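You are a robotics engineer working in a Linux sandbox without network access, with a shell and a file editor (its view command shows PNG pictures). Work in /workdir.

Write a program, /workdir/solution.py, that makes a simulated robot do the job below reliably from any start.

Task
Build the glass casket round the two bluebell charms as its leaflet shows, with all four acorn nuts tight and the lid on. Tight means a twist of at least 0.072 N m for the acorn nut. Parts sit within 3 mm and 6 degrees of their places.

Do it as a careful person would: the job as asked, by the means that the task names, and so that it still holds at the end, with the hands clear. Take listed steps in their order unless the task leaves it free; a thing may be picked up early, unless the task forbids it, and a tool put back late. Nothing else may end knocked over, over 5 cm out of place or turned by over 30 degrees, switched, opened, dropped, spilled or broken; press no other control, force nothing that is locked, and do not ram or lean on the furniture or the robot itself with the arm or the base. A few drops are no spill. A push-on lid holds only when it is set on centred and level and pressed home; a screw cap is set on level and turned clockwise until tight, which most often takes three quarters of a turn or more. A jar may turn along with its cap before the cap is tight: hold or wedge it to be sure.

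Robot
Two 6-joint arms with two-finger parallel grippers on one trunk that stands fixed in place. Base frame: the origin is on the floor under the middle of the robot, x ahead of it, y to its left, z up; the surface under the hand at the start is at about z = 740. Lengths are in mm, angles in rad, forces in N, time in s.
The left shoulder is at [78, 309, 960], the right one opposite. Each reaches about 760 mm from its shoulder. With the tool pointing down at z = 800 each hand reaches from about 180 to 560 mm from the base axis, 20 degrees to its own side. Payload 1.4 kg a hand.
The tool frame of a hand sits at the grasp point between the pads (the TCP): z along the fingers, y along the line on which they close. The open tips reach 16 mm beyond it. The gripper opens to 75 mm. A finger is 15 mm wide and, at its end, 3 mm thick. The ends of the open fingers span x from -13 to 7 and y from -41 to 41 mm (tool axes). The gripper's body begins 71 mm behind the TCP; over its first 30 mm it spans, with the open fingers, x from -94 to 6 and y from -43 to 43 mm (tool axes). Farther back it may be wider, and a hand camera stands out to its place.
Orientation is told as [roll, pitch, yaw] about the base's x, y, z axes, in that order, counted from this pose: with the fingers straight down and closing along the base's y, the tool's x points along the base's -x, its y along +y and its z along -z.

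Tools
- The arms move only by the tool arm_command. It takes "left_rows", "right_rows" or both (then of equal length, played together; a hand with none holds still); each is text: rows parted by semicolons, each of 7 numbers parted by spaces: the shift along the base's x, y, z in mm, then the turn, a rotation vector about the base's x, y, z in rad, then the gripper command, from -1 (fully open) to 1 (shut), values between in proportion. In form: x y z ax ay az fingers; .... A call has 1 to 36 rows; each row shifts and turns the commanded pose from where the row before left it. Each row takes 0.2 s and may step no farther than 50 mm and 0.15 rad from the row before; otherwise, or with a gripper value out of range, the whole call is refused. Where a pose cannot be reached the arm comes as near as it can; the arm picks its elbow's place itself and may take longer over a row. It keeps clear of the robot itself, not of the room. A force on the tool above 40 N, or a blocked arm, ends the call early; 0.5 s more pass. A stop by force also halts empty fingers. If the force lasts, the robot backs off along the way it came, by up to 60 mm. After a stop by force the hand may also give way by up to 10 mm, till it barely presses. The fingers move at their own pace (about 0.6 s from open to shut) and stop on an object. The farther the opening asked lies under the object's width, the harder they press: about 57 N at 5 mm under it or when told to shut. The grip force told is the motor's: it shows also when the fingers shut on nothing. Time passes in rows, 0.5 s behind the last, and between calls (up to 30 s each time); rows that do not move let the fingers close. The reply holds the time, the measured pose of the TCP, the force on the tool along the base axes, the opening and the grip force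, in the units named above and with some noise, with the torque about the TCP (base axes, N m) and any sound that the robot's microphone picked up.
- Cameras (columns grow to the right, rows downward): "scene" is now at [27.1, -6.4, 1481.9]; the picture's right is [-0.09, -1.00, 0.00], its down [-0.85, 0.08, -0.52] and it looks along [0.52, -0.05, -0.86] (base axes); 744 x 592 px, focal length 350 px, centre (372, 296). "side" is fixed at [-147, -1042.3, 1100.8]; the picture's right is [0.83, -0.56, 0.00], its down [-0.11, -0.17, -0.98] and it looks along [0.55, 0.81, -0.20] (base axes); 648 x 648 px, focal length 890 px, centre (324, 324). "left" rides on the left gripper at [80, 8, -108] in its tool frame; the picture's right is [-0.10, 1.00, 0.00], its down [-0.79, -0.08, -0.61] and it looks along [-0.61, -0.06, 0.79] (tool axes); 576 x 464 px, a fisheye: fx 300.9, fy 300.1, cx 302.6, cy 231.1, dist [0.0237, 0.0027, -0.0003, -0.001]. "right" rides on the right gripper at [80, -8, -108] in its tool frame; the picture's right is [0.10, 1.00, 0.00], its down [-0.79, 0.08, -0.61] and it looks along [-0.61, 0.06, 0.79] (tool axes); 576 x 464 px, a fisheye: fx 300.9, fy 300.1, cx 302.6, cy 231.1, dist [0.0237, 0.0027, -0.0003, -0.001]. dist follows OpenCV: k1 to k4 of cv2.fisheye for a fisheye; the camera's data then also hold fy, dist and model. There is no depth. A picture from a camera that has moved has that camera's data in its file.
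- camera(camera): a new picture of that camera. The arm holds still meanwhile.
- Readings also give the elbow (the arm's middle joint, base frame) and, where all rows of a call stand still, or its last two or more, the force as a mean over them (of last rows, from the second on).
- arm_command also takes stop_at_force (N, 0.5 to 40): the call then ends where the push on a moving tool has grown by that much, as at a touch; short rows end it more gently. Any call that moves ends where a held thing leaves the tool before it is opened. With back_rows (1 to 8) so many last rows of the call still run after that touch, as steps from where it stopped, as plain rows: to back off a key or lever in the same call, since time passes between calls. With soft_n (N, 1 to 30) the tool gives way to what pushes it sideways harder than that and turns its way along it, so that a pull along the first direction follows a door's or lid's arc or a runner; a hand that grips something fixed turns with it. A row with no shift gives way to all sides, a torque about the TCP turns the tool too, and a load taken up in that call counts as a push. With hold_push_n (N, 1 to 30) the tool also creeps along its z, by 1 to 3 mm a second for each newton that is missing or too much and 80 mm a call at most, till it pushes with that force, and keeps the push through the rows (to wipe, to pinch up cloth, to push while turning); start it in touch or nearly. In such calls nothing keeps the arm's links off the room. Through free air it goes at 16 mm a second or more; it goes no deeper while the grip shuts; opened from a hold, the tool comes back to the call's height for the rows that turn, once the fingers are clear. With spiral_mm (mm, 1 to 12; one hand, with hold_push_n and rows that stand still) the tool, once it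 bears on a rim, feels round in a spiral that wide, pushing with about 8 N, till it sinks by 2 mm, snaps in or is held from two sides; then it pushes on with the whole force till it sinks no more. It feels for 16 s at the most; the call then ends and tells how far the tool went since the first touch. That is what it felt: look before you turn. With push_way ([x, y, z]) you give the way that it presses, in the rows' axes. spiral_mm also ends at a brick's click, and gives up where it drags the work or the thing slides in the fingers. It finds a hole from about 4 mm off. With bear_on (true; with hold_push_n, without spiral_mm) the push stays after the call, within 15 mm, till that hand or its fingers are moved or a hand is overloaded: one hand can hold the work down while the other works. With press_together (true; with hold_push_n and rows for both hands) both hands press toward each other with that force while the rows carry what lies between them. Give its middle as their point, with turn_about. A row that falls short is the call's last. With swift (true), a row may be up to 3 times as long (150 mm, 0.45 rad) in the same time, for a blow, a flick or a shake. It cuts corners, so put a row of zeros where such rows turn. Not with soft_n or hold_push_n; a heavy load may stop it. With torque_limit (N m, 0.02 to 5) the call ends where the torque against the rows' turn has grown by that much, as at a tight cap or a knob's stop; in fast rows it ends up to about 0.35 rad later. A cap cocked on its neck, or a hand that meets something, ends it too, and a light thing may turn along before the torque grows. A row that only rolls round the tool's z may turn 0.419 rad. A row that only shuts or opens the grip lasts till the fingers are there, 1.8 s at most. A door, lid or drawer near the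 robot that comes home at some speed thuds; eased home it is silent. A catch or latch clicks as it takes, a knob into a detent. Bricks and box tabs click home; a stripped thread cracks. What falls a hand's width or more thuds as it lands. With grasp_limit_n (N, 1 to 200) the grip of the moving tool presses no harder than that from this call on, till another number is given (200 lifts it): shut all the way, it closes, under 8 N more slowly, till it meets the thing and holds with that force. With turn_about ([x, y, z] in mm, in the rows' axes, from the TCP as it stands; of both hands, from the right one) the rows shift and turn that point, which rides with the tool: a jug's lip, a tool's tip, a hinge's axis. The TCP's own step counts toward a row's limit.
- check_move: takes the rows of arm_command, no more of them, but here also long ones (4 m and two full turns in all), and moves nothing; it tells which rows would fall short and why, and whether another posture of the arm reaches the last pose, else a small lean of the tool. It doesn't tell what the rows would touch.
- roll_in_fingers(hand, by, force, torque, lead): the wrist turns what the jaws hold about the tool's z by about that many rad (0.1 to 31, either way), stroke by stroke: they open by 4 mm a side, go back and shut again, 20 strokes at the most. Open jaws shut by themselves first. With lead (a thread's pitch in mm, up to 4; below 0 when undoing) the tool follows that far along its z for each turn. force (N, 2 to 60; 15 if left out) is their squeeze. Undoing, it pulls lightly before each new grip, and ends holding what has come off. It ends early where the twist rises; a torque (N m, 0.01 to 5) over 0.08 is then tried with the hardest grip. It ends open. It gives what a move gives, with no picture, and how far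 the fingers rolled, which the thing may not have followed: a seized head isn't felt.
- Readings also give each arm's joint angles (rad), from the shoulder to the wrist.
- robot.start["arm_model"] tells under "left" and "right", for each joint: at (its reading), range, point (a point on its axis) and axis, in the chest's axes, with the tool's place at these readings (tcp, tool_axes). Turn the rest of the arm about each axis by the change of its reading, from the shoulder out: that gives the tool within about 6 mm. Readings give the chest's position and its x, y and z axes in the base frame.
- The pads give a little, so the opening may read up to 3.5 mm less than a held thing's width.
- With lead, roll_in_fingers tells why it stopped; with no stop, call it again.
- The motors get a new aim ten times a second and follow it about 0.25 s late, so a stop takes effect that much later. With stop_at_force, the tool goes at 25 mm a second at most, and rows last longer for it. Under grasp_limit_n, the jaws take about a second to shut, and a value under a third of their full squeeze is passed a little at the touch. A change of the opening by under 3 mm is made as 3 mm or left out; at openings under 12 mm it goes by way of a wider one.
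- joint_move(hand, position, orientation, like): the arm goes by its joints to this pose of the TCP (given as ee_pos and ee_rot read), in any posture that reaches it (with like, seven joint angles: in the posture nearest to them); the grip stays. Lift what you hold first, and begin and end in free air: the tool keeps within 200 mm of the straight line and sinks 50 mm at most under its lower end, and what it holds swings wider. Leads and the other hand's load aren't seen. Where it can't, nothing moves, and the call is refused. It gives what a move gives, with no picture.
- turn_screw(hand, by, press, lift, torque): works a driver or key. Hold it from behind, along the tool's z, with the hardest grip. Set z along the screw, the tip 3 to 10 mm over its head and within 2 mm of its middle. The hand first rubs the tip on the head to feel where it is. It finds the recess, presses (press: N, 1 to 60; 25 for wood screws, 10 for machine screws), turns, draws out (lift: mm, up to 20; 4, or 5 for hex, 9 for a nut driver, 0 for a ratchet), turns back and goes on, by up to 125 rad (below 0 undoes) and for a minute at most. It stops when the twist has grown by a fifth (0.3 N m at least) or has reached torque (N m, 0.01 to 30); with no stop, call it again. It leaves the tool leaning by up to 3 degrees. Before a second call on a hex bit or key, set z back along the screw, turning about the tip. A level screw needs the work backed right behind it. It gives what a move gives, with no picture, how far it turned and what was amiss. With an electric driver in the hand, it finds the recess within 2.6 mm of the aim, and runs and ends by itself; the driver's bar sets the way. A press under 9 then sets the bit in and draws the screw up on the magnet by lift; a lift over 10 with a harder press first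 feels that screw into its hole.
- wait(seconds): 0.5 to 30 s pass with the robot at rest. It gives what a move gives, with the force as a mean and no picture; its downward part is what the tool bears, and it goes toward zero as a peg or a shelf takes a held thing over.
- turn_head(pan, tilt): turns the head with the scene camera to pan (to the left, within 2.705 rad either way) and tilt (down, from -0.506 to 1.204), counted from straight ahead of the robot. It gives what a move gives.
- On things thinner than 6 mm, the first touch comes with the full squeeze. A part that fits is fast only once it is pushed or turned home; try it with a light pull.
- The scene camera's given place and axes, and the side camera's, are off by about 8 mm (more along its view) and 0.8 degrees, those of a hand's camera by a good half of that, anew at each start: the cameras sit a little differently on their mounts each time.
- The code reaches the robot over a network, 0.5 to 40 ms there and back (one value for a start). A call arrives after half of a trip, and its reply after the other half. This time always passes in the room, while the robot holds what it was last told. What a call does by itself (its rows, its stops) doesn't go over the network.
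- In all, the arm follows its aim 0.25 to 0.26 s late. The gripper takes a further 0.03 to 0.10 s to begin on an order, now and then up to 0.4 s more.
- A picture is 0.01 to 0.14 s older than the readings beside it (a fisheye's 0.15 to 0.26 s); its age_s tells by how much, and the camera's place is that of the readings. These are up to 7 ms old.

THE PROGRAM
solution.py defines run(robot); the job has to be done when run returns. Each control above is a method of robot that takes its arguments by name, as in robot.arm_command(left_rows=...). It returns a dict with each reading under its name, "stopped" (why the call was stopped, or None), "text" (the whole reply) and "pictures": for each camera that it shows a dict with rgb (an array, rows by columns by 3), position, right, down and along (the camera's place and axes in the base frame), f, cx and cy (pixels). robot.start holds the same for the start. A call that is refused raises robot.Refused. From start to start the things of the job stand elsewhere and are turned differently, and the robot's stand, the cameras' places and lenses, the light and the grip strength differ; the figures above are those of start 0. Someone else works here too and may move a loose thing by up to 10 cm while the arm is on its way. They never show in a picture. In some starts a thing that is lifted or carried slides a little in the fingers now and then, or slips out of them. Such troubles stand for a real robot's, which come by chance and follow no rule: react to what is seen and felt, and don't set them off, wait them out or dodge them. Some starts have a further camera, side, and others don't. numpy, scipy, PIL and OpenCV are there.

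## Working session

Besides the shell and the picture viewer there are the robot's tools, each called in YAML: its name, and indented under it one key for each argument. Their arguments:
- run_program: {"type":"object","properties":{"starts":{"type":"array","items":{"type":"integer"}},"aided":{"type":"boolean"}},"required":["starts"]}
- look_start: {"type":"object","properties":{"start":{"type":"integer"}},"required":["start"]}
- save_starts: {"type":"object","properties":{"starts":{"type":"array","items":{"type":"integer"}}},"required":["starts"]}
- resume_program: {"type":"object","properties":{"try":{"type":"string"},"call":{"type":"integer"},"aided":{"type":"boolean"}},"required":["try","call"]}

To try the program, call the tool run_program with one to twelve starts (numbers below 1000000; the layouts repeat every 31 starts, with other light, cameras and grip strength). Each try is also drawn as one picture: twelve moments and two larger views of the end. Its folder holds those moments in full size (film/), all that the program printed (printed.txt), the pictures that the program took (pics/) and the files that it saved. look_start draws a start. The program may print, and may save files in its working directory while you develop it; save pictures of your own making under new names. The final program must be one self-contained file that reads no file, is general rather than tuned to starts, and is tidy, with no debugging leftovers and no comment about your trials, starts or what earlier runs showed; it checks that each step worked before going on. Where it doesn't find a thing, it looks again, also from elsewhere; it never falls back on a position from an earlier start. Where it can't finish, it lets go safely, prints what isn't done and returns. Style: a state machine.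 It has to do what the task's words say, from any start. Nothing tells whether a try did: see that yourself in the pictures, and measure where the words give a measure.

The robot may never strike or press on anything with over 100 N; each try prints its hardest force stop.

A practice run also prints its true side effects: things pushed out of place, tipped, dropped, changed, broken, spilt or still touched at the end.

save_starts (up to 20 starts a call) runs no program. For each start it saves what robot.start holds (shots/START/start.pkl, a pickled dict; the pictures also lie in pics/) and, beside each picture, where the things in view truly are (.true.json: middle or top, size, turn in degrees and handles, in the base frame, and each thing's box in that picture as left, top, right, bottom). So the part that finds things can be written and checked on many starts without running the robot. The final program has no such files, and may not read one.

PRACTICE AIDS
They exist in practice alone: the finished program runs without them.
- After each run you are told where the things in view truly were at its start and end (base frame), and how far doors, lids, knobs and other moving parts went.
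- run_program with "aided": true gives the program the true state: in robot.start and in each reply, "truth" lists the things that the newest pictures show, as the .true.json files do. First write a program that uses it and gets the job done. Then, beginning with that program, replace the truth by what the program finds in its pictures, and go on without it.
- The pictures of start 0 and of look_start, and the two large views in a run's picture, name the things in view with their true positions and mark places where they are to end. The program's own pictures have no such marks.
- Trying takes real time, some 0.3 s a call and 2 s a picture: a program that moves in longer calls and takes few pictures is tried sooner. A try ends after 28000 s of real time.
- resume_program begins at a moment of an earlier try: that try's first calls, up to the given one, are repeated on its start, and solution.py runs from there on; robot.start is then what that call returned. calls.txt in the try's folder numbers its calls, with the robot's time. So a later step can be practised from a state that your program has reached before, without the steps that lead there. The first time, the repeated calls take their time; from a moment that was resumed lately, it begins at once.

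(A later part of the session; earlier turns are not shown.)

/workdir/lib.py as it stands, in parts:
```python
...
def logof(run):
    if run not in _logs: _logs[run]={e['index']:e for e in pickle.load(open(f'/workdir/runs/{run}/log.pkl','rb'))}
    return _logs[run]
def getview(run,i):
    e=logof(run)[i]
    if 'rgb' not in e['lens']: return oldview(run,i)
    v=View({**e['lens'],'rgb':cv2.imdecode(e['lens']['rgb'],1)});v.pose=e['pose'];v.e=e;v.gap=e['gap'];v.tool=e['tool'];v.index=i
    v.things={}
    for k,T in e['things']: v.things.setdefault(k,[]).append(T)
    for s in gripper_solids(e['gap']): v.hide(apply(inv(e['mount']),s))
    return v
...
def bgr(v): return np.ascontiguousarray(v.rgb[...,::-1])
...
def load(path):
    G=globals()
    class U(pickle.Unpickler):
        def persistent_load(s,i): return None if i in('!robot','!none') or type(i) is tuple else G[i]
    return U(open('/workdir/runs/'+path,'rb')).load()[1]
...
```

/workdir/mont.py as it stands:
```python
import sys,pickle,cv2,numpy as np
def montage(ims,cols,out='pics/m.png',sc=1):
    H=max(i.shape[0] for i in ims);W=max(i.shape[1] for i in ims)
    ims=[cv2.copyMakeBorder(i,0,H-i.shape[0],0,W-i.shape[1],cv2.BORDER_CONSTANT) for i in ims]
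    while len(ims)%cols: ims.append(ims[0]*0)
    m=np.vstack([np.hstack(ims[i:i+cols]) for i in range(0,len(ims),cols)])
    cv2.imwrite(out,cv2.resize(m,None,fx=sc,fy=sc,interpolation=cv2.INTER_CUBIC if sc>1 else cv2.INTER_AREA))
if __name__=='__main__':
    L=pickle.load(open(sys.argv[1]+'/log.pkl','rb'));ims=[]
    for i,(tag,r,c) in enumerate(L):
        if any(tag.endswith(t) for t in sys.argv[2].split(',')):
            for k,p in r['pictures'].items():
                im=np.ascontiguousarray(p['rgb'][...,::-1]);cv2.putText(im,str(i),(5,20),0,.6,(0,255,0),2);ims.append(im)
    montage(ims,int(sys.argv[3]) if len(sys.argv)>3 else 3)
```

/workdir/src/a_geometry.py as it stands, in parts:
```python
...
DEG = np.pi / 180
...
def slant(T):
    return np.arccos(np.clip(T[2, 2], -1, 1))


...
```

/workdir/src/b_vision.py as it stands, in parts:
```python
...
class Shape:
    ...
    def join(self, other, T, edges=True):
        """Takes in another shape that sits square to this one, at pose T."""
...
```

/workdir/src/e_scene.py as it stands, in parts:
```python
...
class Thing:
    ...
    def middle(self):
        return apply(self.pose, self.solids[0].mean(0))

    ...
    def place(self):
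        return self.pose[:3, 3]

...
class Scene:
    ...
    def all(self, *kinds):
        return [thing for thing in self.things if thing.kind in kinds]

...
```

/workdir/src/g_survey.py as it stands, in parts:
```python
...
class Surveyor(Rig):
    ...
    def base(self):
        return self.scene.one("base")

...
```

```bash
cd /workdir; cat src/h_worker.py dev/dbg.py dev/x9.py dev/x10.py dev/x11.py dev/x12.py dev/x13.py dev/x14.py lib.py sv.py
```

```text
# ---------------------------------------------------------------- fetching and seating parts

class Worker(Surveyor):
    """Handles single parts, looking before each grasp and each fit."""

    def confirm(self, view, thing):
        """Corrects a part's pose by a look from just above it."""
        before, carrier = thing.pose, self.carrier(thing)
        if carrier is not None:
            found = sight(self, view, carrier)
            fit = refine([view], thing.shape, thing.pose, (2, 0.3, 0.05, 0.01, 0.002, 0.005), 4, axes=thing.pose[:3, :3])
            thing.pose, found = fit.pose, found and fit.score > 0.25
        elif thing.kind == "nut":
            match, move = outline_match(view.brass(), thing.pose, span_of(view, thing.middle, 6))
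            sight_line = view.ray(view.pixel(thing.middle) + move) @ view.pose[:3, :3].T
            miss = np.cross(sight_line, np.cross(view.pose[:3, 3] - thing.middle, sight_line))
            thing.pose, found = shift(*miss[:2]) @ thing.pose, match > 0.35
        elif thing.kind == "charm":
            view = view.lit(thing.place)
            start = slide(view, thing.shape, [thing.pose], span_of(view, thing.middle, 6), True)
            fit = best(refine([view], thing.shape, T, (20, 20, 0.2, 0.002, 0.002, 0.03), 3) for T in start)
            found = fit.score > 0.18
            thing.pose = fit.pose if found else thing.pose
        else:
            found = sight(self, view, thing, 25)
        if not found:
            raise Lost(thing)
        return norm(thing.place - before[:3, 3])

    def fetch(self, thing, plan):
        """Picks a part up the way that the plan says, and lifts it clear."""
        arm, grip = plan.arm, plan.grip
        arm.grip = 1 - grip.opening / 37.5
        for _ in range(3):
            arm.travel(above(arm, thing.pose @ grip.pose, 28 if thing.kind in ("nut", "charm") else 42))
            if self.confirm(arm.look(), thing) < 8:
                break
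        grasp(arm, thing, grip)
        carrier = self.carrier(thing)
        if carrier is not None:
            del carrier.parts[thing]
            carrier.anchor = None
        arm.rise(30)
        self.still_held(arm)
        return arm

    def still_held(self, arm):
        if arm.gap < arm.width - min(3, 0.6 * arm.width):
            thing, arm.held = arm.held, None
            raise Lost(thing, "slipped out of the fingers")

    def check_hold(self, arm, view):
        """Corrects the pose of the held part in the fingers."""
        self.still_held(arm)
        thing, T = arm.held, arm.pose @ arm.hold
        if "pane" in thing.kind:
            return
        spread = {"nut": (2, 0.3, 0.15, 0.002, 0.02, 0.002), "charm": (2, 0.5, 0.3, 0.01, 0.03, 0.03)}
        fit = refine([view.brass() if thing.kind == "nut" else view], thing.shape, T,
                     spread.get(thing.kind, (3, 1, 3, 0.03, 0.05, 0.02)), 6, axes=arm.pose[:3, :3])
        say('   hold', thing.kind, fit.score, fit.count, dif(arm.hold, inv(arm.pose) @ fit.pose))
        if fit.score > 0.2:
            arm.hold = inv(arm.pose) @ fit.pose

    def set_down(self, arm, target, opening):
        """Sets the held part on the table."""
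        thing = arm.held
        arm.travel(above(arm, target @ inv(arm.hold), 25))
        self.still_held(arm)
        say('   down', press_down(arm, target @ inv(arm.hold), 0))
        release(arm, opening)
        thing.studied = False

    def line_up(self, arm, seat, height, within):
        """Brings the held part to that height over its seat in the casket, by looks."""
        def goal(z):
            return shift(z=z) @ self.base.pose @ seat @ inv(arm.hold)

        arm.travel(arm.within_reach(goal(height + 14)))
        for k in range(4):
            view = arm.look()
            if not sight(self, view, self.base, 12 if k == 0 else 5, 0.25):
                raise Lost(self.base)
            self.check_hold(arm, view)
            miss = between(arm.pose @ arm.hold, goal(height) @ arm.hold)
            say('   miss', miss[:3], miss[3:] / DEG)
            if k and norm(miss[:2]) < within and abs(miss[5]) < within / 60:
                break
            if k == 0:
                arm.glide(goal(height + 1), pace=6, hold=1)
            arm.settle(goal(height), (0.6 * within, 0.6 * within, 1.5), within / 90, 8)
            arm.send([], hold=1)
        return goal(0)

    def lay_in(self, arm, seat, within):
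        """Lowers the held part into a shallow seat."""
        goal = self.line_up(arm, seat, 4.5, within)
        self.base.anchor = None
        say('   lay', press_down(arm, goal, 0), dif(goal, arm.pose))

    def insert(self, arm, seat, entry, within, press=3.0):
        """Slides the held part to its seat. `entry` is how far above it the part begins to go in."""
        for _ in range(4):
            goal = self.line_up(arm, seat, entry + 2.5, within)
            self.base.anchor, inside = None, shift(z=entry - 3) @ goal
            short = press_down(arm, inside, 1, beyond=1)
            say('   entry', short, dif(inside, arm.pose))
            for radius in (2.0, 3.5):
                if short > 0.5:
                    wiggle(arm, radius)
                    short = press_down(arm, inside, 2, beyond=1, follow=False)
                    say('   wiggle', short, dif(inside, arm.pose))
            if short <= 0.5:
                short = press_down(arm, goal, press)
                say('   end', short, dif(goal, arm.pose))
                if short < 2:
                    return
            arm.rise(entry + 14 + goal[2, 3] - arm.pose[2, 3], 6)
        raise Trouble("the %s does not go to its seat" % arm.held.kind)

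    def spots(self, thing, radius, count=24):
        """Free places on the table that lie well for the arms, with what speaks against each."""
        free = self.scene.free_around(GRID, [thing])
        near, far = np.sort([norm(GRID - shoulder(arm.side)[:2], axis=1) for arm in self.arms], axis=0)
        cost = (np.maximum(near - 380, 0) + np.maximum(260 - near, 0)) / 25 + np.maximum(far - 400, 0) / 150
        cost += np.maximum(radius + 20 - free, 0) / 5
        cost[free < radius] = np.inf
        found = []
        for _ in range(count):
            i = cost.argmin()
            if cost[i] < np.inf:
                found.append((GRID[i], cost[i]))
                cost[norm(GRID - GRID[i], axis=1) < 30] = np.inf
        return found

    def resting_poses(self, thing, radius, ways, lay):
        """Poses on the table from which one of the ways leads on, with their costs."""
        poses = [(lay(spot, yaw), cost) for spot, cost in self.spots(thing, radius) for yaw in np.arange(12) * np.pi / 6]
        poses = [(T, cost + onward_cost(ways, T)) for T, cost in poses]
        return sorted((entry for entry in poses if entry[1] < np.inf), key=lambda entry: entry[1])

    def uprighting(self, nut, ways):
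        """A plan that stands a lying nut on its flat end, at a place from which one of the ways leads on."""
        spots = [(spot, cost + onward_cost(ways, flat(*spot, TABLE, 0))) for spot, cost in self.spots(nut, 25)]
        spots = sorted(spots, key=lambda entry: entry[1])[:8]

        def targets(grip):
            for lean in np.arange(0, 21, 5) * DEG:
                T = pose(ry(lean * np.sign(grip.pose[0, 2])), (0, 0, 6.2 * np.sin(lean)))
                if apply(T @ grip.pose, BULK_POINTS)[:, 2].min() > 9:
                    for (spot, cost), yaw in itertools.product(spots, np.arange(18) * np.pi / 9):
                        yield flat(*spot, TABLE, yaw) @ T, cost + lean * 20

        return plan(self, nut, targets, [grip for grip in lying_nut_grips() if abs(grip.skew) < 0.01 and grip.pointing > 0.4])

    def shift_to(self, thing, chosen):
        self.set_down(self.fetch(thing, chosen), chosen.target, chosen.grip.opening)
import pickle, time, traceback, io, base64, zlib
np.set_printoptions(precision=2, suppress=True, linewidth=170)
LOG=[]
CALLS=[0]
def say(*a): print('[%d]'%CALLS[0],*[np.round(x,2) if isinstance(x,(float,np.floating)) else x for x in a])
def show(T): return '(%.1f %.1f %.1f yaw %.1f slant %.1f)'%(*T[:3,3],heading(T)/DEG,slant(T)/DEG)
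def dif(A,B):
    e=between(A,B);return '(%.2f %.2f %.2f | %.2f %.2f %.2f)'%(*e[:3],*e[3:]/DEG)
class Spy:
    def __init__(s,r): s.r=r; s.start=r.start; s.Refused=r.Refused; s.last_truth=None; s.see(r.start)
    def see(s,rep):
        if rep.get('truth'): s.last_truth=rep['truth']
    def __getattr__(s,n):
        def f(**k):
            CALLS[0]+=1
            rep=getattr(s.r,n)(**k); s.see(rep)
            if rep.get('stopped'): say('STOP',n,rep['stopped'])
            if 'sound' in rep.get('text','') or 'hear' in rep.get('text',''): say('SOUND',[l for l in rep['text'].split('\n') if 'sound' in l or 'hear' in l])
            return rep
        return f
_look=Arm.look
def look(self,*a,**k):
    v=_look(self,*a,**k); v.index=CALLS[0]
    LOG.append(dict(index=v.index,arm=self.name,q=v.q,slack=v.slack,gap=v.gap,pose=v.pose,tool=self.pose,mount=self.mount,errors=self.errors.copy(),lens={k:x for k,x in v.picture.items()},
        things=[(t.kind,t.pose.copy()) for t in self.scene.things],hold=self.hold,truth=self.rig.robot.last_truth))
    LOG[-1]['lens']['rgb']=cv2.imencode('.png',v.rgb)[1]
    return v
Arm.look=look
def dump(): pickle.dump(LOG,open('log.pkl','wb'))
class _P(pickle.Pickler):
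    def persistent_id(s,o):
        if isinstance(o,type) and globals().get(o.__name__) is o: return o.__name__
        if isinstance(o,Spy): return '!robot'
        if isinstance(o,View): return ('!view',{k:v for k,v in o.picture.items() if k!='rgb'},cv2.imencode('.png',o.hidden)[1].tobytes())
def checkpoint(name,obj):
    f=io.BytesIO();_P(f).dump((CALLS[0],obj));open('ck_%s.pkl'%name,'wb').write(f.getvalue());say('CHECKPOINT',name)
def blank(lens,h):
    h=cv2.imdecode(np.frombuffer(h,np.uint8),0);v=View({**lens,'rgb':np.zeros(h.shape+(3,),np.uint8)});v.hidden=h;return v
def restore(robot,data=None):
    class U(pickle.Unpickler):
        def persistent_load(s,i): return robot if i=='!robot' else None if i=='!none' else blank(*i[1:]) if type(i) is tuple else globals()[i]
    CALLS[0],obj=U(io.BytesIO(data or zlib.decompress(base64.b64decode(RESUME)))).load();return obj
def truth_of(robot,name): return [t for t in robot.last_truth if t['name']==name]
def truth_survey(rig):
    robot=rig.robot;sc=rig.scene
    for a in rig.arms: a.swing([hand_pose((230,470*a.side,970),.7*a.side)]);a.parked=True
    rig.call('turn_head',pan=0,tilt=.95);robot.camera(camera='scene')
    for n,k,z in(('casket base','base',740),('casket rim','rim',757),('casket lid','lid',740),('velvet cushion','cushion',740),('casket rim','rim board',740),('acorn board','nut board',740)):
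        for t in truth_of(robot,n): sc.add(k,flat(*t['centre'][:2],z,(t['yaw']+90*(k=='nut board'))*DEG))
    ps=sorted(truth_of(robot,'long pane')+truth_of(robot,'short pane'),key=lambda t:t['centre'][0])
    c=np.mean([t['centre'] for t in ps],0);R=sc.add('rack',flat(*c[:2],740,ps[0]['yaw']*DEG))
    for k,t in enumerate(ps): R.parts[sc.add(t['name'],R.pose@shift(0,(k-1.5)*48,8))]=shift(0,(k-1.5)*48,8)
    for t in truth_of(robot,'bluebell charm'):
        T=flat(*t['centre'][:2],t['centre'][2]-6,t['yaw']*DEG+np.pi/2);sc.add('charm',T)
    for t in truth_of(robot,'acorn nut'):
        sc.add('nut',shift(*t['centre'])@pose(rz(t['yaw']*DEG)@rx(t['tilt']*DEG))@shift(z=-9))
def guarded(f):
    def run(robot):
        t0=time.time()
        try: f(Spy(robot))
        except Exception: print(traceback.format_exc()[-600:])
        finally: dump();say('real time',time.time()-t0)
    return run
MOVES=[]
_send=Arm.send
def send(self,aims,hold=2,**o):
    q0=self.q;r=_send(self,aims,hold,**o)
    MOVES.append(dict(call=CALLS[0],arm=self.name,known=self.aim_known,q0=q0,q=self.q,qa=inverse(self.side,self.aim)[0],n=len(aims),hold=hold,force=self.force,pose=self.pose,gap=self.gap,opt=o));return r
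Arm.send=send
_dump=dump
def dump(): _dump();pickle.dump(MOVES,open('moves.pkl','wb'))
_sight=sight
def sight(rig,view,thing,*a,**k):
    old=thing.pose;an=thing.anchor;r=_sight(rig,view,thing,*a,**k)
    if not QUIET or not r: say('sight',view.arm.name,thing.kind,r,dif(old,thing.pose),an,thing.anchor)
    return r
QUIET=False
_say=say
DETAIL=[]
def say(*a):
    line='[%d] '%CALLS[0]+' '.join(str(np.round(x,2) if isinstance(x,(float,np.floating)) else x) for x in a)
    DETAIL.append(line)
    if not QUIET: print(line)
def tell(*a): say(*a);QUIET and print(DETAIL[-1])
_dump2=dump
def dump(): _dump2();open('detail.txt','w').write('\n'.join(DETAIL)+'\n')
def sight(rig,view,thing,*a,**k):
    old=thing.pose;an=thing.anchor;r=_sight(rig,view,thing,*a,**k);say('sight',view.arm.name,thing.kind,r,dif(old,thing.pose),an,thing.anchor);return r
def P(p): say('plan',p.arm.name,'tilt',p.grip.tilt/DEG,'cost',p.cost,show(p.target));return p
@guarded
def run(robot):
    w=restore(robot);w.__class__=Worker;sc=w.scene;sc.outline=np.float32([(305,390),(305,-900),(850,-900),(850,390)])
    B=w.base;C=sc.one('cushion');R=sc.one('rack')
    for t in sc.things: t.parts={}
    w.levels=[a[2] for a in w.anchors];w._solve()
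    ps=sc.all('long pane','short pane');R.parts={p:shift(0,(k-1.5)*48,8) for k,p in enumerate(ps)};R.put(R.pose)
    M=sc.one('rim').pose@inv(flat(586,-115,757,-81*DEG))
    for t in sc.all('nut','charm','nut board','rim board'): t.pose=M@t.pose
    p=P(plan(w,C,[(B.pose@flat(0,0,FLOOR,d),0) for d in HALVES]));seat=inv(B.pose)@p.target
    a=w.fetch(C,p);w.seat(a,seat,2.3,.6);release(a,66,60);B.parts[C]=seat
    checkpoint('cushion',w)
    ways=(1,-1)
    for ch,x in zip(sc.all('charm'),(1,-1)):
        T=[(B.pose@flat(x*RECESS,-.7*s,FLOOR+RECESS_FLOOR,s*np.pi/2),0) for s in ways]
        for _ in range(3):
            w.study(ch);say('charm',show(ch.pose));t0=time.time()
            p=plan(w,ch,T)
            if p and p.cost<10: break
            p=P(plan(w,ch,w.resting_poses(ch,36,endings(w,ch,T,grips(ch)),lambda s,y:flat(*s,TABLE,y))));say(time.time()-t0)
            w.shift_to(ch,p)
        P(p);seat=inv(B.pose)@p.target;ways=(np.sign(seat[1,0]),)
        a=w.fetch(ch,p);w.seat(a,seat,2.3,.7);release(a,40,60);B.parts[ch]=seat
        v=a.look();sight(w,v,B);f=refine([v],ch.shape,ch.pose,(2,2,.3,.01,.01,.05),4);say('charm',f.score,dif(ch.pose,f.pose))
    checkpoint('charms',w)
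def P(p): say('plan',p.arm.name,'tilt',p.grip.tilt/DEG,'cost',p.cost,show(p.target));return p
@guarded
def run(robot):
    w=restore(robot);sc=w.scene;B=w.base;R=sc.one('rack')
    free=[flat(0,s*37,FLOOR,0) for s in(1,-1)],[flat(s*57,0,FLOOR,np.pi/2) for s in(1,-1)]
    for pane in list(R.parts):
        F=free[pane.kind=='short pane']
        p=P(plan(w,pane,[(B.pose@T@pose(rz(d)),0) for T in F for d in HALVES]));seat=inv(B.pose)@p.target
        F[:]=[T for T in F if norm(T[:3,3]-seat[:3,3])>5]
        a=w.fetch(pane,p);w.insert(a,seat,POST_TOP-FLOOR,.5);release(a,12);B.parts[pane]=seat
    checkpoint('panes',w)
    rim=sc.one('rim')
    p=P(plan(w,rim,[(B.pose@flat(0,0,POST_TOP,d),0) for d in HALVES]));seat=inv(B.pose)@p.target
    a=w.fetch(rim,p);w.insert(a,seat,STUD_TOP-POST_TOP,.6);release(a,24);B.parts[rim]=seat
    a.look();checkpoint('rim',w)
def P(p): say('plan',p.arm.name,'tilt',p.grip.tilt/DEG,'cost',p.cost,show(p.target));return p
@guarded
def run(robot):
    w=restore(robot);sc=w.scene;B=w.base;R=sc.one('rack')
    sc.add('nut board',sc.one('rim').pose*0+flat(525,-252,740,-1*DEG))
    nut=sc.all('nut')[1];stud=STUDS[0]
    T=[(B.pose@flat(*stud,POST_TOP+RIM_THICK,0),0)];ways=endings(w,nut,T,upright_nut_grips([0]))
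    for _ in range(4):
        w.study(nut);say('nut',show(nut.pose),nut.pose[:3,2]);t0=time.time()
        if slant(nut.pose)<.5: break
        p=P(w.uprighting(nut,ways));say(time.time()-t0,'pointing',p.grip.pointing/DEG)
        w.shift_to(nut,p)
    checkpoint('stood',(w,nut))
    stud=min(STUDS,key=lambda s:w.right.distance(apply(B.pose,(*s,0))))
    T=[(B.pose@flat(*stud,POST_TOP+RIM_THICK,y),0) for y in np.arange(24)*np.pi/12]
    p=P(plan(w,nut,T,upright_nut_grips([0])));seat=inv(B.pose)@p.target
    a=w.fetch(nut,p);goal=w.line_up(a,seat,8,.5);say('q',a.q/DEG)
    checkpoint('over',(w,nut,a,goal))
    for i in range(7):
        a.nudge((0,0,-2),hold=1);say(dif(goal,a.pose),a.reading[2,3]-a.aim[2,3],a.force)
    a.look()
    checkpoint('on',(w,nut,a,goal))
    r=w.call('roll_in_fingers',hand=a.name,by=6.0,force=15,torque=.075,lead=.7);print(r['text']);say(dif(goal,a.pose));a.look()
@guarded
def run(robot):
    w,nut,a,goal=restore(robot);B=w.base;seat=inv(B.pose)@goal@a.hold;stud=seat[:3,3]
    def at(c,yaw,z): return hand_pose((0,0,0),yaw)@shift(-1,0,0)+np.pad(np.array([[c[0]],[c[1]],[z]]),((0,1),(3,0)))
    def tq(): return np.round(w.reply[a.name+'_wrist_torque'][2],3)
    def turn(c,y0,y1,z,parts=3):
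        out=[]
        for ys in np.array_split(np.linspace(y0,y1,int(abs(y1-y0)/.135)+2)[1:],parts):
            a.send([forward(a.side,a.motors(at(c,y,z))) for y in ys],hold=2)
            p=apply(a.pose,(1,0,0));out.append((tq(),*(p-(*c[:2],z)),*a.force))
        return np.array(out)
    c=apply(a.pose@a.hold,(0,0,0));z=a.pose[2,3];az=a.azimuth(c)
    lo,hi=[f(y for y in az+np.arange(-120,121,2)*DEG if a.spare(at(c,y,z))>10) for f in(min,max)];say('range',(lo-az)/DEG,(hi-az)/DEG)
    y0=heading(a.pose@pose(DOWN))
    a.send([forward(a.side,a.motors(at(c,y0,z-7)))],hold=0)
    print(turn(c,y0,lo,z-7,2));a.held=None
    for k in range(7):
        a.grip=1-24/37.5;a.send([forward(a.side,a.motors(at(c,lo,z-2)))],hold=3)
        a.swing([at(c,lo,z+22)],hold=0);turn(c,lo,hi,z+22,1)
        v=a.look();old=B.pose;B.anchor=None;sight(w,v,B)
        tr=min(truth_of(robot,'acorn nut'),key=lambda t:-t['centre'][2])
        say('stroke',k,'base moved',dif(old,B.pose),tr['centre'],tr['yaw'],truth_of(robot,'casket base')[0]['yaw'])
        c=apply(B.pose,stud);zn=max(tr['centre'][2]-9,802)+c[2]-802;z=zn+2.5+16.8
        a.glide(at(c,hi,z+2),hold=1);a.settle(at(c,hi,z),(1.5,1.5,1.2),1*DEG,3);say('gap',a.shut(20),dif(at(c,hi,z),a.pose))
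        a.send([forward(a.side,a.motors(at(c,hi,z-7)))],hold=0)
        print(turn(c,hi,lo,z-7))
    checkpoint('turned',(w,nut,a,c,z,lo,hi,stud))
@guarded
def run(robot):
    w,nut,a,c,z,lo,hi,stud=restore(robot);B=w.base
    def at(c,yaw,z): return hand_pose((0,0,0),yaw)@shift(-1,0,0)+np.pad(np.array([[c[0]],[c[1]],[z]]),((0,1),(3,0)))
    def tq(): return np.round(w.reply[a.name+'_wrist_torque'][2],3)
    def turn(c,y0,y1,z,parts=3):
        out=[]
        for ys in np.array_split(np.linspace(y0,y1,int(abs(y1-y0)/.135)+2)[1:],parts):
            a.send([forward(a.side,a.motors(at(c,y,z))) for y in ys],hold=2)
            p=apply(a.pose,(1,0,0));out.append((tq(),(inverse(a.side,a.aim)[0][5]-a.q[5])/DEG,wrap(heading(a.pose@pose(DOWN))-ys[-1])/DEG,*(p-(*c[:2],z)),*a.force))
        return np.array(out)
    lo=hi-70*DEG
    for k,F in enumerate((20,30,45,200)):
        c=apply(B.pose,stud);z=c[2]+2.5+16.8
        a.glide(at(c,hi,z+2),hold=1);a.settle(at(c,hi,z),(1.5,1.5,1.2),1*DEG,3);say('gap',a.shut(F),w.reply['right_grip_force'],dif(at(c,hi,z),a.pose))
        a.send([forward(a.side,a.motors(at(c,hi,z-7)))],hold=0)
        print(turn(c,hi,lo,z-7,5))
        a.grip=1-24/37.5;a.send([forward(a.side,a.motors(at(c,lo,z-2)))],hold=3)
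        a.swing([at(c,lo,z+22)],hold=0);turn(c,lo,hi,z+22,1)
        v=a.look();old=B.pose;B.anchor=None;_sight(w,v,B,60)
        tr=min(truth_of(robot,'acorn nut'),key=lambda t:-t['centre'][2]);by=truth_of(robot,'casket base')[0]['yaw']
        say('F',F,'base moved',dif(old,B.pose),tr['centre'],tr['yaw'],by,'rel',tr['yaw']-by)
        if abs(wrap(by*DEG-heading(B.pose),np.pi))>.1: break
@guarded
def run(robot):
    w=Worker(robot);w.take_stock();truth=robot.last_truth;pickle.dump(truth,open('truth.pkl','wb'))
    w.calibrate_arms();
    try: w.search_table(w.scene.one('nut board').place)
    finally:
        checkpoint('survey',w);tell(len(w.scene.all('nut')),len(w.scene.all('charm')))
import glob,pickle,json,sys,os,time
for f in sorted(glob.glob('/workdir/src/*.py')): exec(compile(open(f).read(),f,'exec'))
np.set_printoptions(precision=2,suppress=True,linewidth=170)
from mont import montage
def show(T): return '(%.1f %.1f %.1f yaw %.1f slant %.1f)'%(*T[:3,3],heading(T)/DEG,slant(T)/DEG)
_logs={}
def logof(run):
    if run not in _logs: _logs[run]={e['index']:e for e in pickle.load(open(f'/workdir/runs/{run}/log.pkl','rb'))}
    return _logs[run]
def getview(run,i):
    e=logof(run)[i]
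    if 'rgb' not in e['lens']: return oldview(run,i)
    v=View({**e['lens'],'rgb':cv2.imdecode(e['lens']['rgb'],1)});v.pose=e['pose'];v.e=e;v.gap=e['gap'];v.tool=e['tool'];v.index=i
    v.things={}
    for k,T in e['things']: v.things.setdefault(k,[]).append(T)
    for s in gripper_solids(e['gap']): v.hide(apply(inv(e['mount']),s))
    return v
def dif(A,B):
    e=between(A,B);return '(%.2f %.2f %.2f | %.2f %.2f %.2f)'%(*e[:3],*e[3:]/DEG)
def bgr(v): return np.ascontiguousarray(v.rgb[...,::-1])
def sheet(run,idx,cols=3,sc=1):
    ims=[]
    for i in idx or logof(run):
        a=bgr(getview(run,i));cv2.putText(a,str(i),(5,22),0,.7,(0,0,255),2);ims.append(a)
    montage(ims,cols,sc=sc)
def picfile(run,i):
    calls=[l.split() for l in open(f'/workdir/runs/{run}/calls.txt')];cams=[int(c[0]) for c in calls if 'camera' in c]
    fs=sorted([f for f in glob.glob(f'/workdir/runs/{run}/pics/*.png') if int(os.path.basename(f).split('_')[0])>0],key=lambda f:int(os.path.basename(f).split('_')[0]))
    if len(fs)==len(cams): return fs[cams.index(i)]
    p=logof(run)[i]['lens']['position']
    return min(fs,key=lambda f:norm(np.array(json.load(open(f[:-4]+'.json')).get('position',(0,0,0)))-p))
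def oldview(run,i):
    e=logof(run)[i];f=picfile(run,i)
    v=View({**e['lens'],'rgb':np.ascontiguousarray(cv2.imread(f)[...,::-1])});v.pose=e['pose'];v.e=e
    if 'mount' in e:
        v.gap=e['gap']
        for s in gripper_solids(e['gap']): v.hide(apply(inv(e['mount']),s))
    return v
def zoom(v,box,s,gain=1.3):
    x0,y0,x1,y1=box
    a=cv2.warpAffine(np.ascontiguousarray(v.rgb[...,::-1]),np.array([[1/s,0,x0],[0,1/s,y0]]),(int((x1-x0)*s),int((y1-y0)*s)),flags=cv2.INTER_CUBIC|cv2.WARP_INVERSE_MAP)
    return (255*(a/255.)**(1/gain)).astype(np.uint8)
def dots(a,uv,box,s,col,r=1):
    for u in np.reshape(uv,(-1,2)): cv2.circle(a,tuple(np.round((u-box[:2])*s*8).astype(int)),int(8*r),col,-1,cv2.LINE_AA,3)
def draw(v,shape,T,s=None,box=None,gain=1.3,W=750):
    P,uv,t,n=edge_pixels(v,shape,T);off,st=nearest_edges(v,uv,t,n,2,1)
    box=np.array((*(uv.min(0)-10),*(uv.max(0)+10)) if box is None else box,float)
    s=s or W/max(box[2]-box[0],(box[3]-box[1])*1.3)
    a=zoom(v,box,s,gain);ok=(abs(off)<.7)&(st>0);dots(a,uv[ok],box,s,(0,255,0));dots(a,uv[~ok],box,s,(0,0,255));return a
def moves(run,lo=0,hi=1e9):
    for m in pickle.load(open(f'/workdir/runs/{run}/moves.pkl','rb')):
        if lo<=m['call']<=hi:
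            s=1 if m['arm']=='left' else -1
            a=forward(s,m['qa']);r=forward(s,m['q'])
            print(m['call'],m['arm'][0],'K' if m['known'] else '?',m['n'],m['hold'],np.round(m['pose'][:3,3],1),'lag',np.round(r[:3,3]-a[:3,3],1),'F',m['force'],m['gap'],m['opt'] or '')
def load(path):
    G=globals()
    class U(pickle.Unpickler):
        def persistent_load(s,i): return None if i in('!robot','!none') or type(i) is tuple else G[i]
    return U(open('/workdir/runs/'+path,'rb')).load()[1]
def plot(sc,extra=(),s=1.0,pts=()):
    a=np.full((int(800*s),int(1300*s),3),255,np.uint8)
    px=lambda P:np.round(np.c_[(550-P[:,1])*s,(900-P[:,0])*s]).astype(np.int32)
    if sc.outline is not None: cv2.polylines(a,[px(np.array(sc.outline))],True,(255,120,0),1)
    for side in(1,-1):
        for r in(460,525,680): cv2.circle(a,tuple(px(shoulder(side)[None])[0].tolist()),int(r*s),(220,220,220),1)
    for t in list(sc.things)+list(extra):
        for lo,hi in t.solids: cv2.polylines(a,[cv2.convexHull(px(apply(t.pose,box_corners(lo,hi))))],True,(0,0,255) if t in extra else (0,0,0) if t.kind in SOLIDS else (0,150,0),1)
    for p in pts: cv2.circle(a,tuple(px(np.array(p)[None])[0].tolist()),3,(255,0,255),-1)
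    return a
from lib import *
def scene_data(s):
    p,t=pickle.load(open(glob.glob(f'/workdir/runs/*_start{s}/scene.pkl')[0],'rb'))[0]
    return View(p),t
def true_things(t):
    sc=Scene();get=lambda n:[k for k in t if k['name']==n]
    for n,k,z in(('casket base','base',740),('casket rim','rim',757),('casket lid','lid',740),('velvet cushion','cushion',740),('casket rim','rim board',740),('acorn board','nut board',740)):
        for a in get(n): sc.add(k,flat(*a['centre'][:2],z,(a['yaw']+90*(k=='nut board'))*DEG))
    ps=sorted(get('long pane')+get('short pane'),key=lambda t:t['centre'][0])
    c=np.mean([t['centre'] for t in ps],0);R=sc.add('rack',flat(*c[:2],740,ps[0]['yaw']*DEG))
    for k,a in enumerate(ps): R.parts[sc.add(a['name'],R.pose@shift(0,(k-1.5)*48,8))]=shift(0,(k-1.5)*48,8)
    for a in get('bluebell charm'): sc.add('charm',flat(*a['centre'][:2],a['centre'][2]-6,a['yaw']*DEG+np.pi/2))
    for a in get('acorn nut'): sc.add('nut',shift(*a['centre'])@pose(rz(a['yaw']*DEG)@rx(a['tilt']*DEG))@shift(z=-9))
    return sc
def joint(things):
    sh=Shape()
    for th in things: sh.join(th.shape,th.pose)
    sh.boxes=[];return sh
def corrected(s):
    v,t=scene_data(s);sc=true_things(t);sh=joint(sc.all('base','rim','lid','cushion','rack'))
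    c=sc.one('base').place;sh2=Shape().join(sh,shift(*-c))
    gs=[pose(rz(a*DEG),c) for a in(-2,-1,0,1,2)]
    f=best(refine([v],sh2,T,(30,30,20,.02,.02,.03),4,prior=shift(*c)) for T in slide(v,sh2,gs,16)[:3])
    old=v.pose;v.pose=shift(*c)@inv(f.pose)@v.pose
    return v,sc,f,old
if __name__=='__main__':
  for s in range(31,42):
    v,sc,f,old=corrected(s);lg=np.log(v.image+4);F=np.dstack([lg[...,0]-lg[...,2],lg[...,1]-(lg[...,0]+lg[...,2])/2,lg.mean(2)]).astype(np.float32)
    def at(k,P):
        T=sc.one(k).pose if k else np.eye(4);return np.median(v.sample(v.pixel(apply(T,P))[None],F)[0],0)
    c=sc.one('cushion').place
    tb=at(None,[c+(70*np.cos(a),70*np.sin(a),0) for a in range(20)])
    print(s,round(f.score,2),dif(old,v.pose),'tb',tb,'cu',at('cushion',[(x,0,12) for x in range(-40,40,5)])-tb,'wood',at('base',[(x,0,12) for x in range(-30,30,5)])-tb,'lid',at('lid',[(x,y,10) for x in range(-30,30,5) for y in(-31,31)])-tb,'gl',at('lid',[(x,0,6) for x in(-35,-30,30,35)])-tb,'rim',at('rim',[(x,y,4) for x in range(-40,40,5) for y in(-37,37)])-tb,'cream',at('rack',[(x,y,8) for x in(-50,50) for y in(-85,-70,-60)])-tb)
```

```bash
cd /workdir; ls runs | grep 030; cat > cmp.py <<'E'
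from lib import *
import sys
for d in sorted(glob.glob('/workdir/runs/%s_start*'%sys.argv[1])):
    r=os.path.basename(d)
    if not os.path.exists(d+'/ck_survey.pkl'): print(r,'no ck');continue
    w=load(r+'/ck_survey.pkl');L=logof(r);t=pickle.load(open(d+'/truth.pkl','rb'))
    tb=[k for k in t if k['name']=='casket base'][0]
    off=w.base.place[:2]-tb['centre'][:2]
    print(r,int(r.split('start')[1])%31,'looks',len(L),'off',off.round(0),' '.join('%s%s(%d %d %d)'%(x.kind[0],'*' if x.studied else '',*(x.middle[:2]-off),slant(x.pose)/DEG) for x in w.scene.all('nut','charm')))
    print('     true',' '.join('%s(%d %d %d)'%(k['name'].split()[1][0],*k['centre'][:2],k.get('tilt',0)) for k in t if k['name'] in('acorn nut','bluebell charm')))
E
python3 cmp.py 030; grep -h "study\|overview" runs/030_start48/detail.txt | cut -c1-170 | head -40
```

```text
030_start32
030_start35
030_start36
030_start41
030_start43
030_start46
030_start47
030_start48
030_start50
030_start53
030_start56
030_start57
030_start32 1 looks 19 off [  1. -11.] c(761 -197 0)
     true c(355 -48 0) c(773 -202 19) n(344 -1 90) n(373 -114 90) n(368 93 90) n(548 -251 90)
030_start35 4 looks 30 off [-10.   9.] c*(540 -173 0) c*(576 -284 0) n*(385 -334 90) n*(476 -43 89) n*(496 8 90) n*(785 -172 90)
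     true c(572 -293 0) c(539 -181 0) n(476 -39 90) n(492 13 90) n(383 -331 90) n(784 -171 90)
030_start36 5 looks 34 off [ 3. -5.] c*(289 -405 0) n*(396 -450 90) n*(306 -45 90) n*(511 -475 90) n*(350 1 89) n(196 -224 0)
     true c(192 -229 0) c(301 -411 0) n(402 -449 90) n(305 -47 90) n(517 -472 90) n(349 1 90)
030_start41 10 looks 22 off [ 12. -33.] c*(344 -323 0) c(725 -222 0)
     true c(389 -338 0) c(763 -210 0) n(320 -201 90) n(759 -273 90) n(449 -151 90) n(417 -255 90)
030_start43 12 looks 20 off [-14.   2.] c(739 -196 0)
     true c(754 -188 0) c(325 -215 0) n(452 -102 90) n(346 72 90) n(343 -325 90) n(499 -112 90)
030_start46 15 looks 30 off [  1. -11.] c*(473 -139 0) c*(325 -378 0) n*(330 -265 90) n*(436 -88 90) n*(742 -255 89) n*(343 -9 90)
     true c(340 -389 0) c(467 -141 0) n(438 -89 90) n(343 -16 90) n(334 -270 90) n(750 -249 90)
030_start47 16 looks 30 off [-2. -5.] c*(576 -221 20) c*(368 -322 0) n*(326 -222 90) n*(377 -166 90) n(741 -333 90)
     true c(383 -329 0) c(588 -226 0) n(753 -327 90) n(333 -222 90) n(484 -154 90) n(384 -166 90)
030_start48 17 looks 45 off [-8. 10.] c*(703 -152 0) n*(633 -305 90) n*(372 -442 89) n*(410 -402 89) n*(453 -304 90) n*(455 -212 90)
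     true c(699 -164 0) c(644 -300 20) n(360 -435 90) n(450 -210 90) n(445 -298 90) n(400 -394 90)
030_start50 19 looks 135 off [-0. 17.] c*(700 -124 22) n*(432 192 90) n*(558 -153 90) n*(367 -176 90) n*(307 -124 90) n*(584 -89 89) n*(536 -347 0)
     true c(361 -111 0) c(726 -136 0) n(362 -173 90) n(302 -115 90) n(557 -157 90) n(435 197 90)
030_start53 22 looks 23 off [-3. -1.] c*(343 -239 0) n(519 -385 90)
     true c(640 -61 0) c(339 -229 0) n(519 -384 90) n(518 -451 90) n(285 -73 90) n(545 -103 90)
030_start56 25 looks 21 off [  6. -12.] c*(361 -416 0) c(763 -335 0)
     true c(767 -330 0) c(364 -424 0) n(543 -283 90) n(424 -26 90) n(344 -216 90) n(550 -334 90)
030_start57 26 looks 21 off [ 4. 12.] c*(341 -296 0) c(781 -249 0)
     true c(337 -283 0) c(786 -254 0) n(335 48 90) n(521 -263 90) n(764 -185 90) n(387 -259 90)
[43] overview 0 [('charm', array([ 691., -140.])), ('charm', array([ 639., -290.])), ('nut', array([ 366., -428.])), ('nut', array([ 405., -392.])), ('nut', array([ 448.,
[45]    study charm 0.5 (694.4 -142.8 740.0 yaw -83.1 slant 0.0) []
[47]    study charm 0.5 (695.0 -142.4 740.0 yaw -82.2 slant 0.0) []
[49]    study nut 0.83 (634.8 -289.9 746.4 yaw -66.3 slant 90.0) [('nut', array([ 635., -299.]))]
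[51]    study nut 0.7 (625.2 -288.6 754.4 yaw -92.8 slant 90.0) [('nut', array([ 630., -299.]))]
[53]    study nut 1.32 (371.8 -429.5 746.5 yaw -173.1 slant 90.0) [('nut', array([ 366., -430.]))]
[55]    study nut 1.29 (371.1 -431.3 746.4 yaw -173.5 slant 90.0) [('nut', array([ 364., -431.]))]
[57]    study nut 1.24 (406.8 -397.7 746.5 yaw 120.9 slant 90.0) [('nut', array([ 402., -393.]))]
[59]    study nut 1.24 (406.0 -398.2 746.4 yaw 119.7 slant 90.0) [('nut', array([ 403., -394.]))]
[61]    study nut 1.07 (446.8 -299.7 754.4 yaw 101.1 slant 90.0) [('nut', array([ 448., -291.]))]
[63]    study nut 1.08 (446.6 -301.0 754.4 yaw 98.1 slant 90.0) [('nut', array([ 448., -297.]))]
[65]    study nut 1.1 (444.1 -194.5 746.4 yaw -63.9 slant 90.0) [('nut', array([ 446., -201.]))]
[67]    study nut 1.04 (443.7 -196.2 746.4 yaw -61.4 slant 90.0) [('nut', array([ 445., -200.]))]
[69] overview 1 []
[71] overview 2 []
[74] overview 3 []
[76] overview 4 []
[78] overview 5 []
[81] overview 6 []
[84] overview 7 []
[86] overview 8 []
[89] overview 9 []
[91] overview 10 []
[93] overview 11 []
[96] overview 12 []
[98] overview 13 []
[100] overview 14 []
[102] overview 15 []
[104] overview 16 []
[107] overview 17 []
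```

```bash
cd /workdir; python3 -c "
from lib import *
ims=[]
for r,i in (('030_start48',49),('030_start48',51)):
    v=getview(r,i);ims.append(bgr(v))
L=logof('030_start50');print([(i,L[i]['arm'][0]) for i in L][:60])
montage(ims,2)
"; grep -h "study\|overview" runs/030_start50/detail.txt | cut -c1-150 | head -24; cat mont.py; cat runs/030_start41/detail.txt | cut -c1-130 | sed -n 1,60p
```

```text
[(8, 'l'), (10, 'l'), (12, 'l'), (14, 'l'), (16, 'l'), (18, 'l'), (20, 'l'), (22, 'l'), (24, 'l'), (27, 'r'), (29, 'r'), (31, 'r'), (33, 'r'), (35, 'r'), (37, 'r'), (39, 'r'), (41, 'r'), (43, 'r'), (47, 'l'), (49, 'l'), (51, 'l'), (53, 'l'), (56, 'r'), (58, 'r'), (61, 'l'), (63, 'l'), (66, 'r'), (68, 'r'), (70, 'r'), (72, 'r'), (74, 'r'), (76, 'r'), (79, 'l'), (81, 'l'), (83, 'l'), (85, 'l'), (87, 'l'), (89, 'l'), (92, 'r'), (94, 'r'), (97, 'l'), (99, 'l'), (101, 'l'), (103, 'l'), (105, 'l'), (107, 'l'), (109, 'l'), (111, 'l'), (113, 'l'), (115, 'l'), (117, 'l'), (120, 'r'), (122, 'r'), (124, 'r'), (126, 'r'), (128, 'r'), (130, 'r'), (132, 'r'), (134, 'r'), (136, 'r')]
[43] overview 0 [('charm', array([306., 154.])), ('charm', array([366., 192.])), ('nut', array([282., -74.])), ('charm', array([347., 169.])), ('charm
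[47]    study charm 0.09 (309.4 154.9 740.0 yaw 70.1 slant 0.0) []
[49]    study charm 0.06 (309.6 152.7 740.0 yaw 72.1 slant 0.0) [('nut', array([431., 207.]))]
[51]    study charm 0.07 (363.4 190.5 740.0 yaw 17.4 slant 0.0) [('nut', array([432., 209.]))]
[53]    study charm 0.02 (357.9 190.5 740.0 yaw 172.1 slant 0.0) [('nut', array([433., 209.]))]
[56]    study nut -0.42 (282.3 -74.0 740.0 yaw 0.0 slant 0.0) [('nut', array([ 307., -109.]))]
[58]    study nut -0.43 (282.3 -74.0 740.0 yaw 0.0 slant 0.0) [('nut', array([ 307., -105.]))]
[61]    study charm 0.06 (347.3 168.5 740.0 yaw 149.1 slant 0.0) [('nut', array([432., 206.]))]
[63]    study charm 0.05 (346.9 165.0 740.0 yaw 140.8 slant 0.0) [('nut', array([431., 208.]))]
[66]    study charm 0.3 (687.8 -107.4 745.8 yaw -164.7 slant 19.5) []
[68]    study charm 0.28 (699.4 -108.6 745.8 yaw -140.4 slant 22.1) [('charm', array([568., -65.]))]
[70]    study nut -0.01 (349.3 -117.5 754.5 yaw -23.1 slant 90.0) [('charm', array([ 372., -107.]))]
[72]    study nut -0.43 (342.3 -132.5 740.0 yaw 0.0 slant 0.0) [('nut', array([ 369., -160.]))]
[74]    study charm 0.15 (359.5 -71.4 740.0 yaw 45.3 slant 0.0) [('charm', array([ 374., -104.]))]
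[76]    study charm 0.15 (351.0 -78.1 745.9 yaw -71.6 slant 20.6) [('charm', array([ 372., -101.]))]
[79]    study charm 0.1 (310.0 43.6 740.0 yaw -115.0 slant 0.0) []
[81]    study charm 0.06 (289.0 35.2 740.0 yaw -79.6 slant 0.0) []
[83]    study nut 1.15 (439.7 207.8 746.4 yaw 164.4 slant 90.0) [('nut', array([434., 210.]))]
[85]    study nut 1.1 (439.4 207.5 746.4 yaw 161.1 slant 90.0) [('nut', array([434., 209.]))]
[87]    study nut 0.08 (299.9 4.3 746.4 yaw 178.2 slant 90.0) []
[89]    study nut -0.46 (273.3 7.0 740.0 yaw 0.0 slant 0.0) []
[92]    study nut 1.18 (569.0 -147.8 746.4 yaw 131.3 slant 90.0) [('nut', array([ 562., -144.]))]
[94]    study nut 0.86 (562.5 -142.4 754.4 yaw 131.5 slant 90.0) [('nut', array([ 563., -141.]))]
[97]    study nut -0.13 (493.1 208.6 746.4 yaw -67.7 slant 90.0) [('nut', array([572.,  26.]))]
import sys,pickle,cv2,numpy as np
def montage(ims,cols,out='pics/m.png',sc=1):
    H=max(i.shape[0] for i in ims);W=max(i.shape[1] for i in ims)
    ims=[cv2.copyMakeBorder(i,0,H-i.shape[0],0,W-i.shape[1],cv2.BORDER_CONSTANT) for i in ims]
    while len(ims)%cols: ims.append(ims[0]*0)
    m=np.vstack([np.hstack(ims[i:i+cols]) for i in range(0,len(ims),cols)])
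    cv2.imwrite(out,cv2.resize(m,None,fx=sc,fy=sc,interpolation=cv2.INTER_CUBIC if sc>1 else cv2.INTER_AREA))
if __name__=='__main__':
    L=pickle.load(open(sys.argv[1]+'/log.pkl','rb'));ims=[]
    for i,(tag,r,c) in enumerate(L):
        if any(tag.endswith(t) for t in sys.argv[2].split(',')):
            for k,p in r['pictures'].items():
                im=np.ascontiguousarray(p['rgb'][...,::-1]);cv2.putText(im,str(i),(5,20),0,.6,(0,255,0),2);ims.append(im)
    montage(ims,int(sys.argv[3]) if len(sys.argv)>3 else 3)
[6] cushion 0.97
[6] rim board 0.95
[6] lid 0.92
[6] base 0.9
[6] rack 0.64
[6] nut board 0.88
[6] leaflet 0.89
[6] leaflet 0.74
[6] bead board 0.62
[10]    rough rack 0.52 (-17.50 -5.50 0.00 | 0.00 0.00 -2.86)
[10] sight left rack True (25.03 -4.05 0.06 | 0.00 0.00 -1.52) None 0
[10]    rough cushion 0.96 (23.50 -1.00 0.00 | 0.00 0.00 -1.79)
[10] sight left cushion True (25.46 -2.86 0.26 | 0.00 0.00 -2.78) None 1
[12]    rough cushion 0.16 (-2.00 9.50 0.00 | 0.00 0.00 -3.94)
[12] sight left cushion False (0.00 0.00 0.00 | 0.00 0.00 0.00) 1 1
[12]    rough base 0.94 (13.50 -4.50 0.00 | 0.00 0.00 -0.72)
[12] sight left base True (18.89 -6.15 -0.14 | 0.00 0.00 -0.97) None 2
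[14] sight left rack True (-0.97 0.24 -0.87 | 0.00 0.00 1.42) 0 0
[16] sight left rack True (0.96 0.08 0.21 | 0.00 0.00 -0.03) 0 0
[16] sight left base True (-2.26 2.72 -0.58 | 0.00 0.00 -0.45) 2 2
[18] sight left base True (-0.28 -1.27 0.57 | 0.00 0.00 -0.04) 2 2
[20] sight left rack True (1.49 -0.58 0.25 | 0.00 0.00 -0.02) 0 0
[20] sight left base True (0.12 0.69 0.01 | 0.00 0.00 -0.21) 2 2
[22] sight left rack True (-0.02 0.94 -0.57 | 0.00 0.00 0.09) 0 0
[24] sight left base True (-0.24 -0.22 0.24 | 0.00 0.00 -0.09) 2 2
[29]    rough cushion 0.99 (-10.50 24.50 0.00 | 0.00 0.00 3.22)
[29] sight right cushion True (-20.94 -19.05 -0.12 | 0.00 0.00 -3.27) 1 1
[29]    rough lid 0.98 (-21.50 -19.00 0.00 | 0.00 0.00 -1.07)
[29] sight right lid True (-19.35 -18.41 -0.12 | 0.00 0.00 -2.48) None 3
[31]    rough base 0.85 (15.00 2.00 0.00 | 0.00 0.00 0.00)
[31] sight right base True (-2.20 -4.21 0.51 | 0.00 0.00 -0.45) 2 2
[33] sight right cushion True (0.09 0.71 -0.02 | 0.00 0.00 0.03) 1 1
[33] sight right lid True (1.43 0.29 0.30 | 0.00 0.00 0.06) 3 3
[35] sight right cushion True (-0.50 -0.20 -0.14 | 0.00 0.00 0.27) 1 1
[35] sight right lid True (-0.45 0.36 0.00 | 0.00 0.00 0.09) 3 3
[37] sight right base True (0.12 -0.72 0.34 | 0.00 0.00 -0.04) 2 2
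[39] sight right cushion True (-0.66 -0.55 0.23 | 0.00 0.00 0.56) 1 1
[41] sight right cushion True (0.05 0.63 0.25 | 0.00 0.00 -0.28) 1 1
[41] sight right lid True (0.37 0.84 0.18 | 0.00 0.00 0.10) 3 3
[43] sight right base True (0.45 -0.03 -0.05 | 0.00 0.00 0.11) 2 2
[43] overview 0 [('charm', array([ 351., -364.])), ('charm', array([ 748., -262.])), ('nut', array([ 397., -294.])), ('nut', array
[45]    study charm 0.53 (354.9 -358.1 739.8 yaw -11.7 slant 0.0) [('charm', array([ 354., -359.]))]
[47]    study charm 0.57 (356.3 -356.4 739.8 yaw -11.8 slant 0.1) [('charm', array([ 355., -355.]))]
[49]    study charm 0.32 (736.9 -256.2 739.6 yaw -53.9 slant 0.1) []
[51] CHECKPOINT survey
[51] 0 2
```

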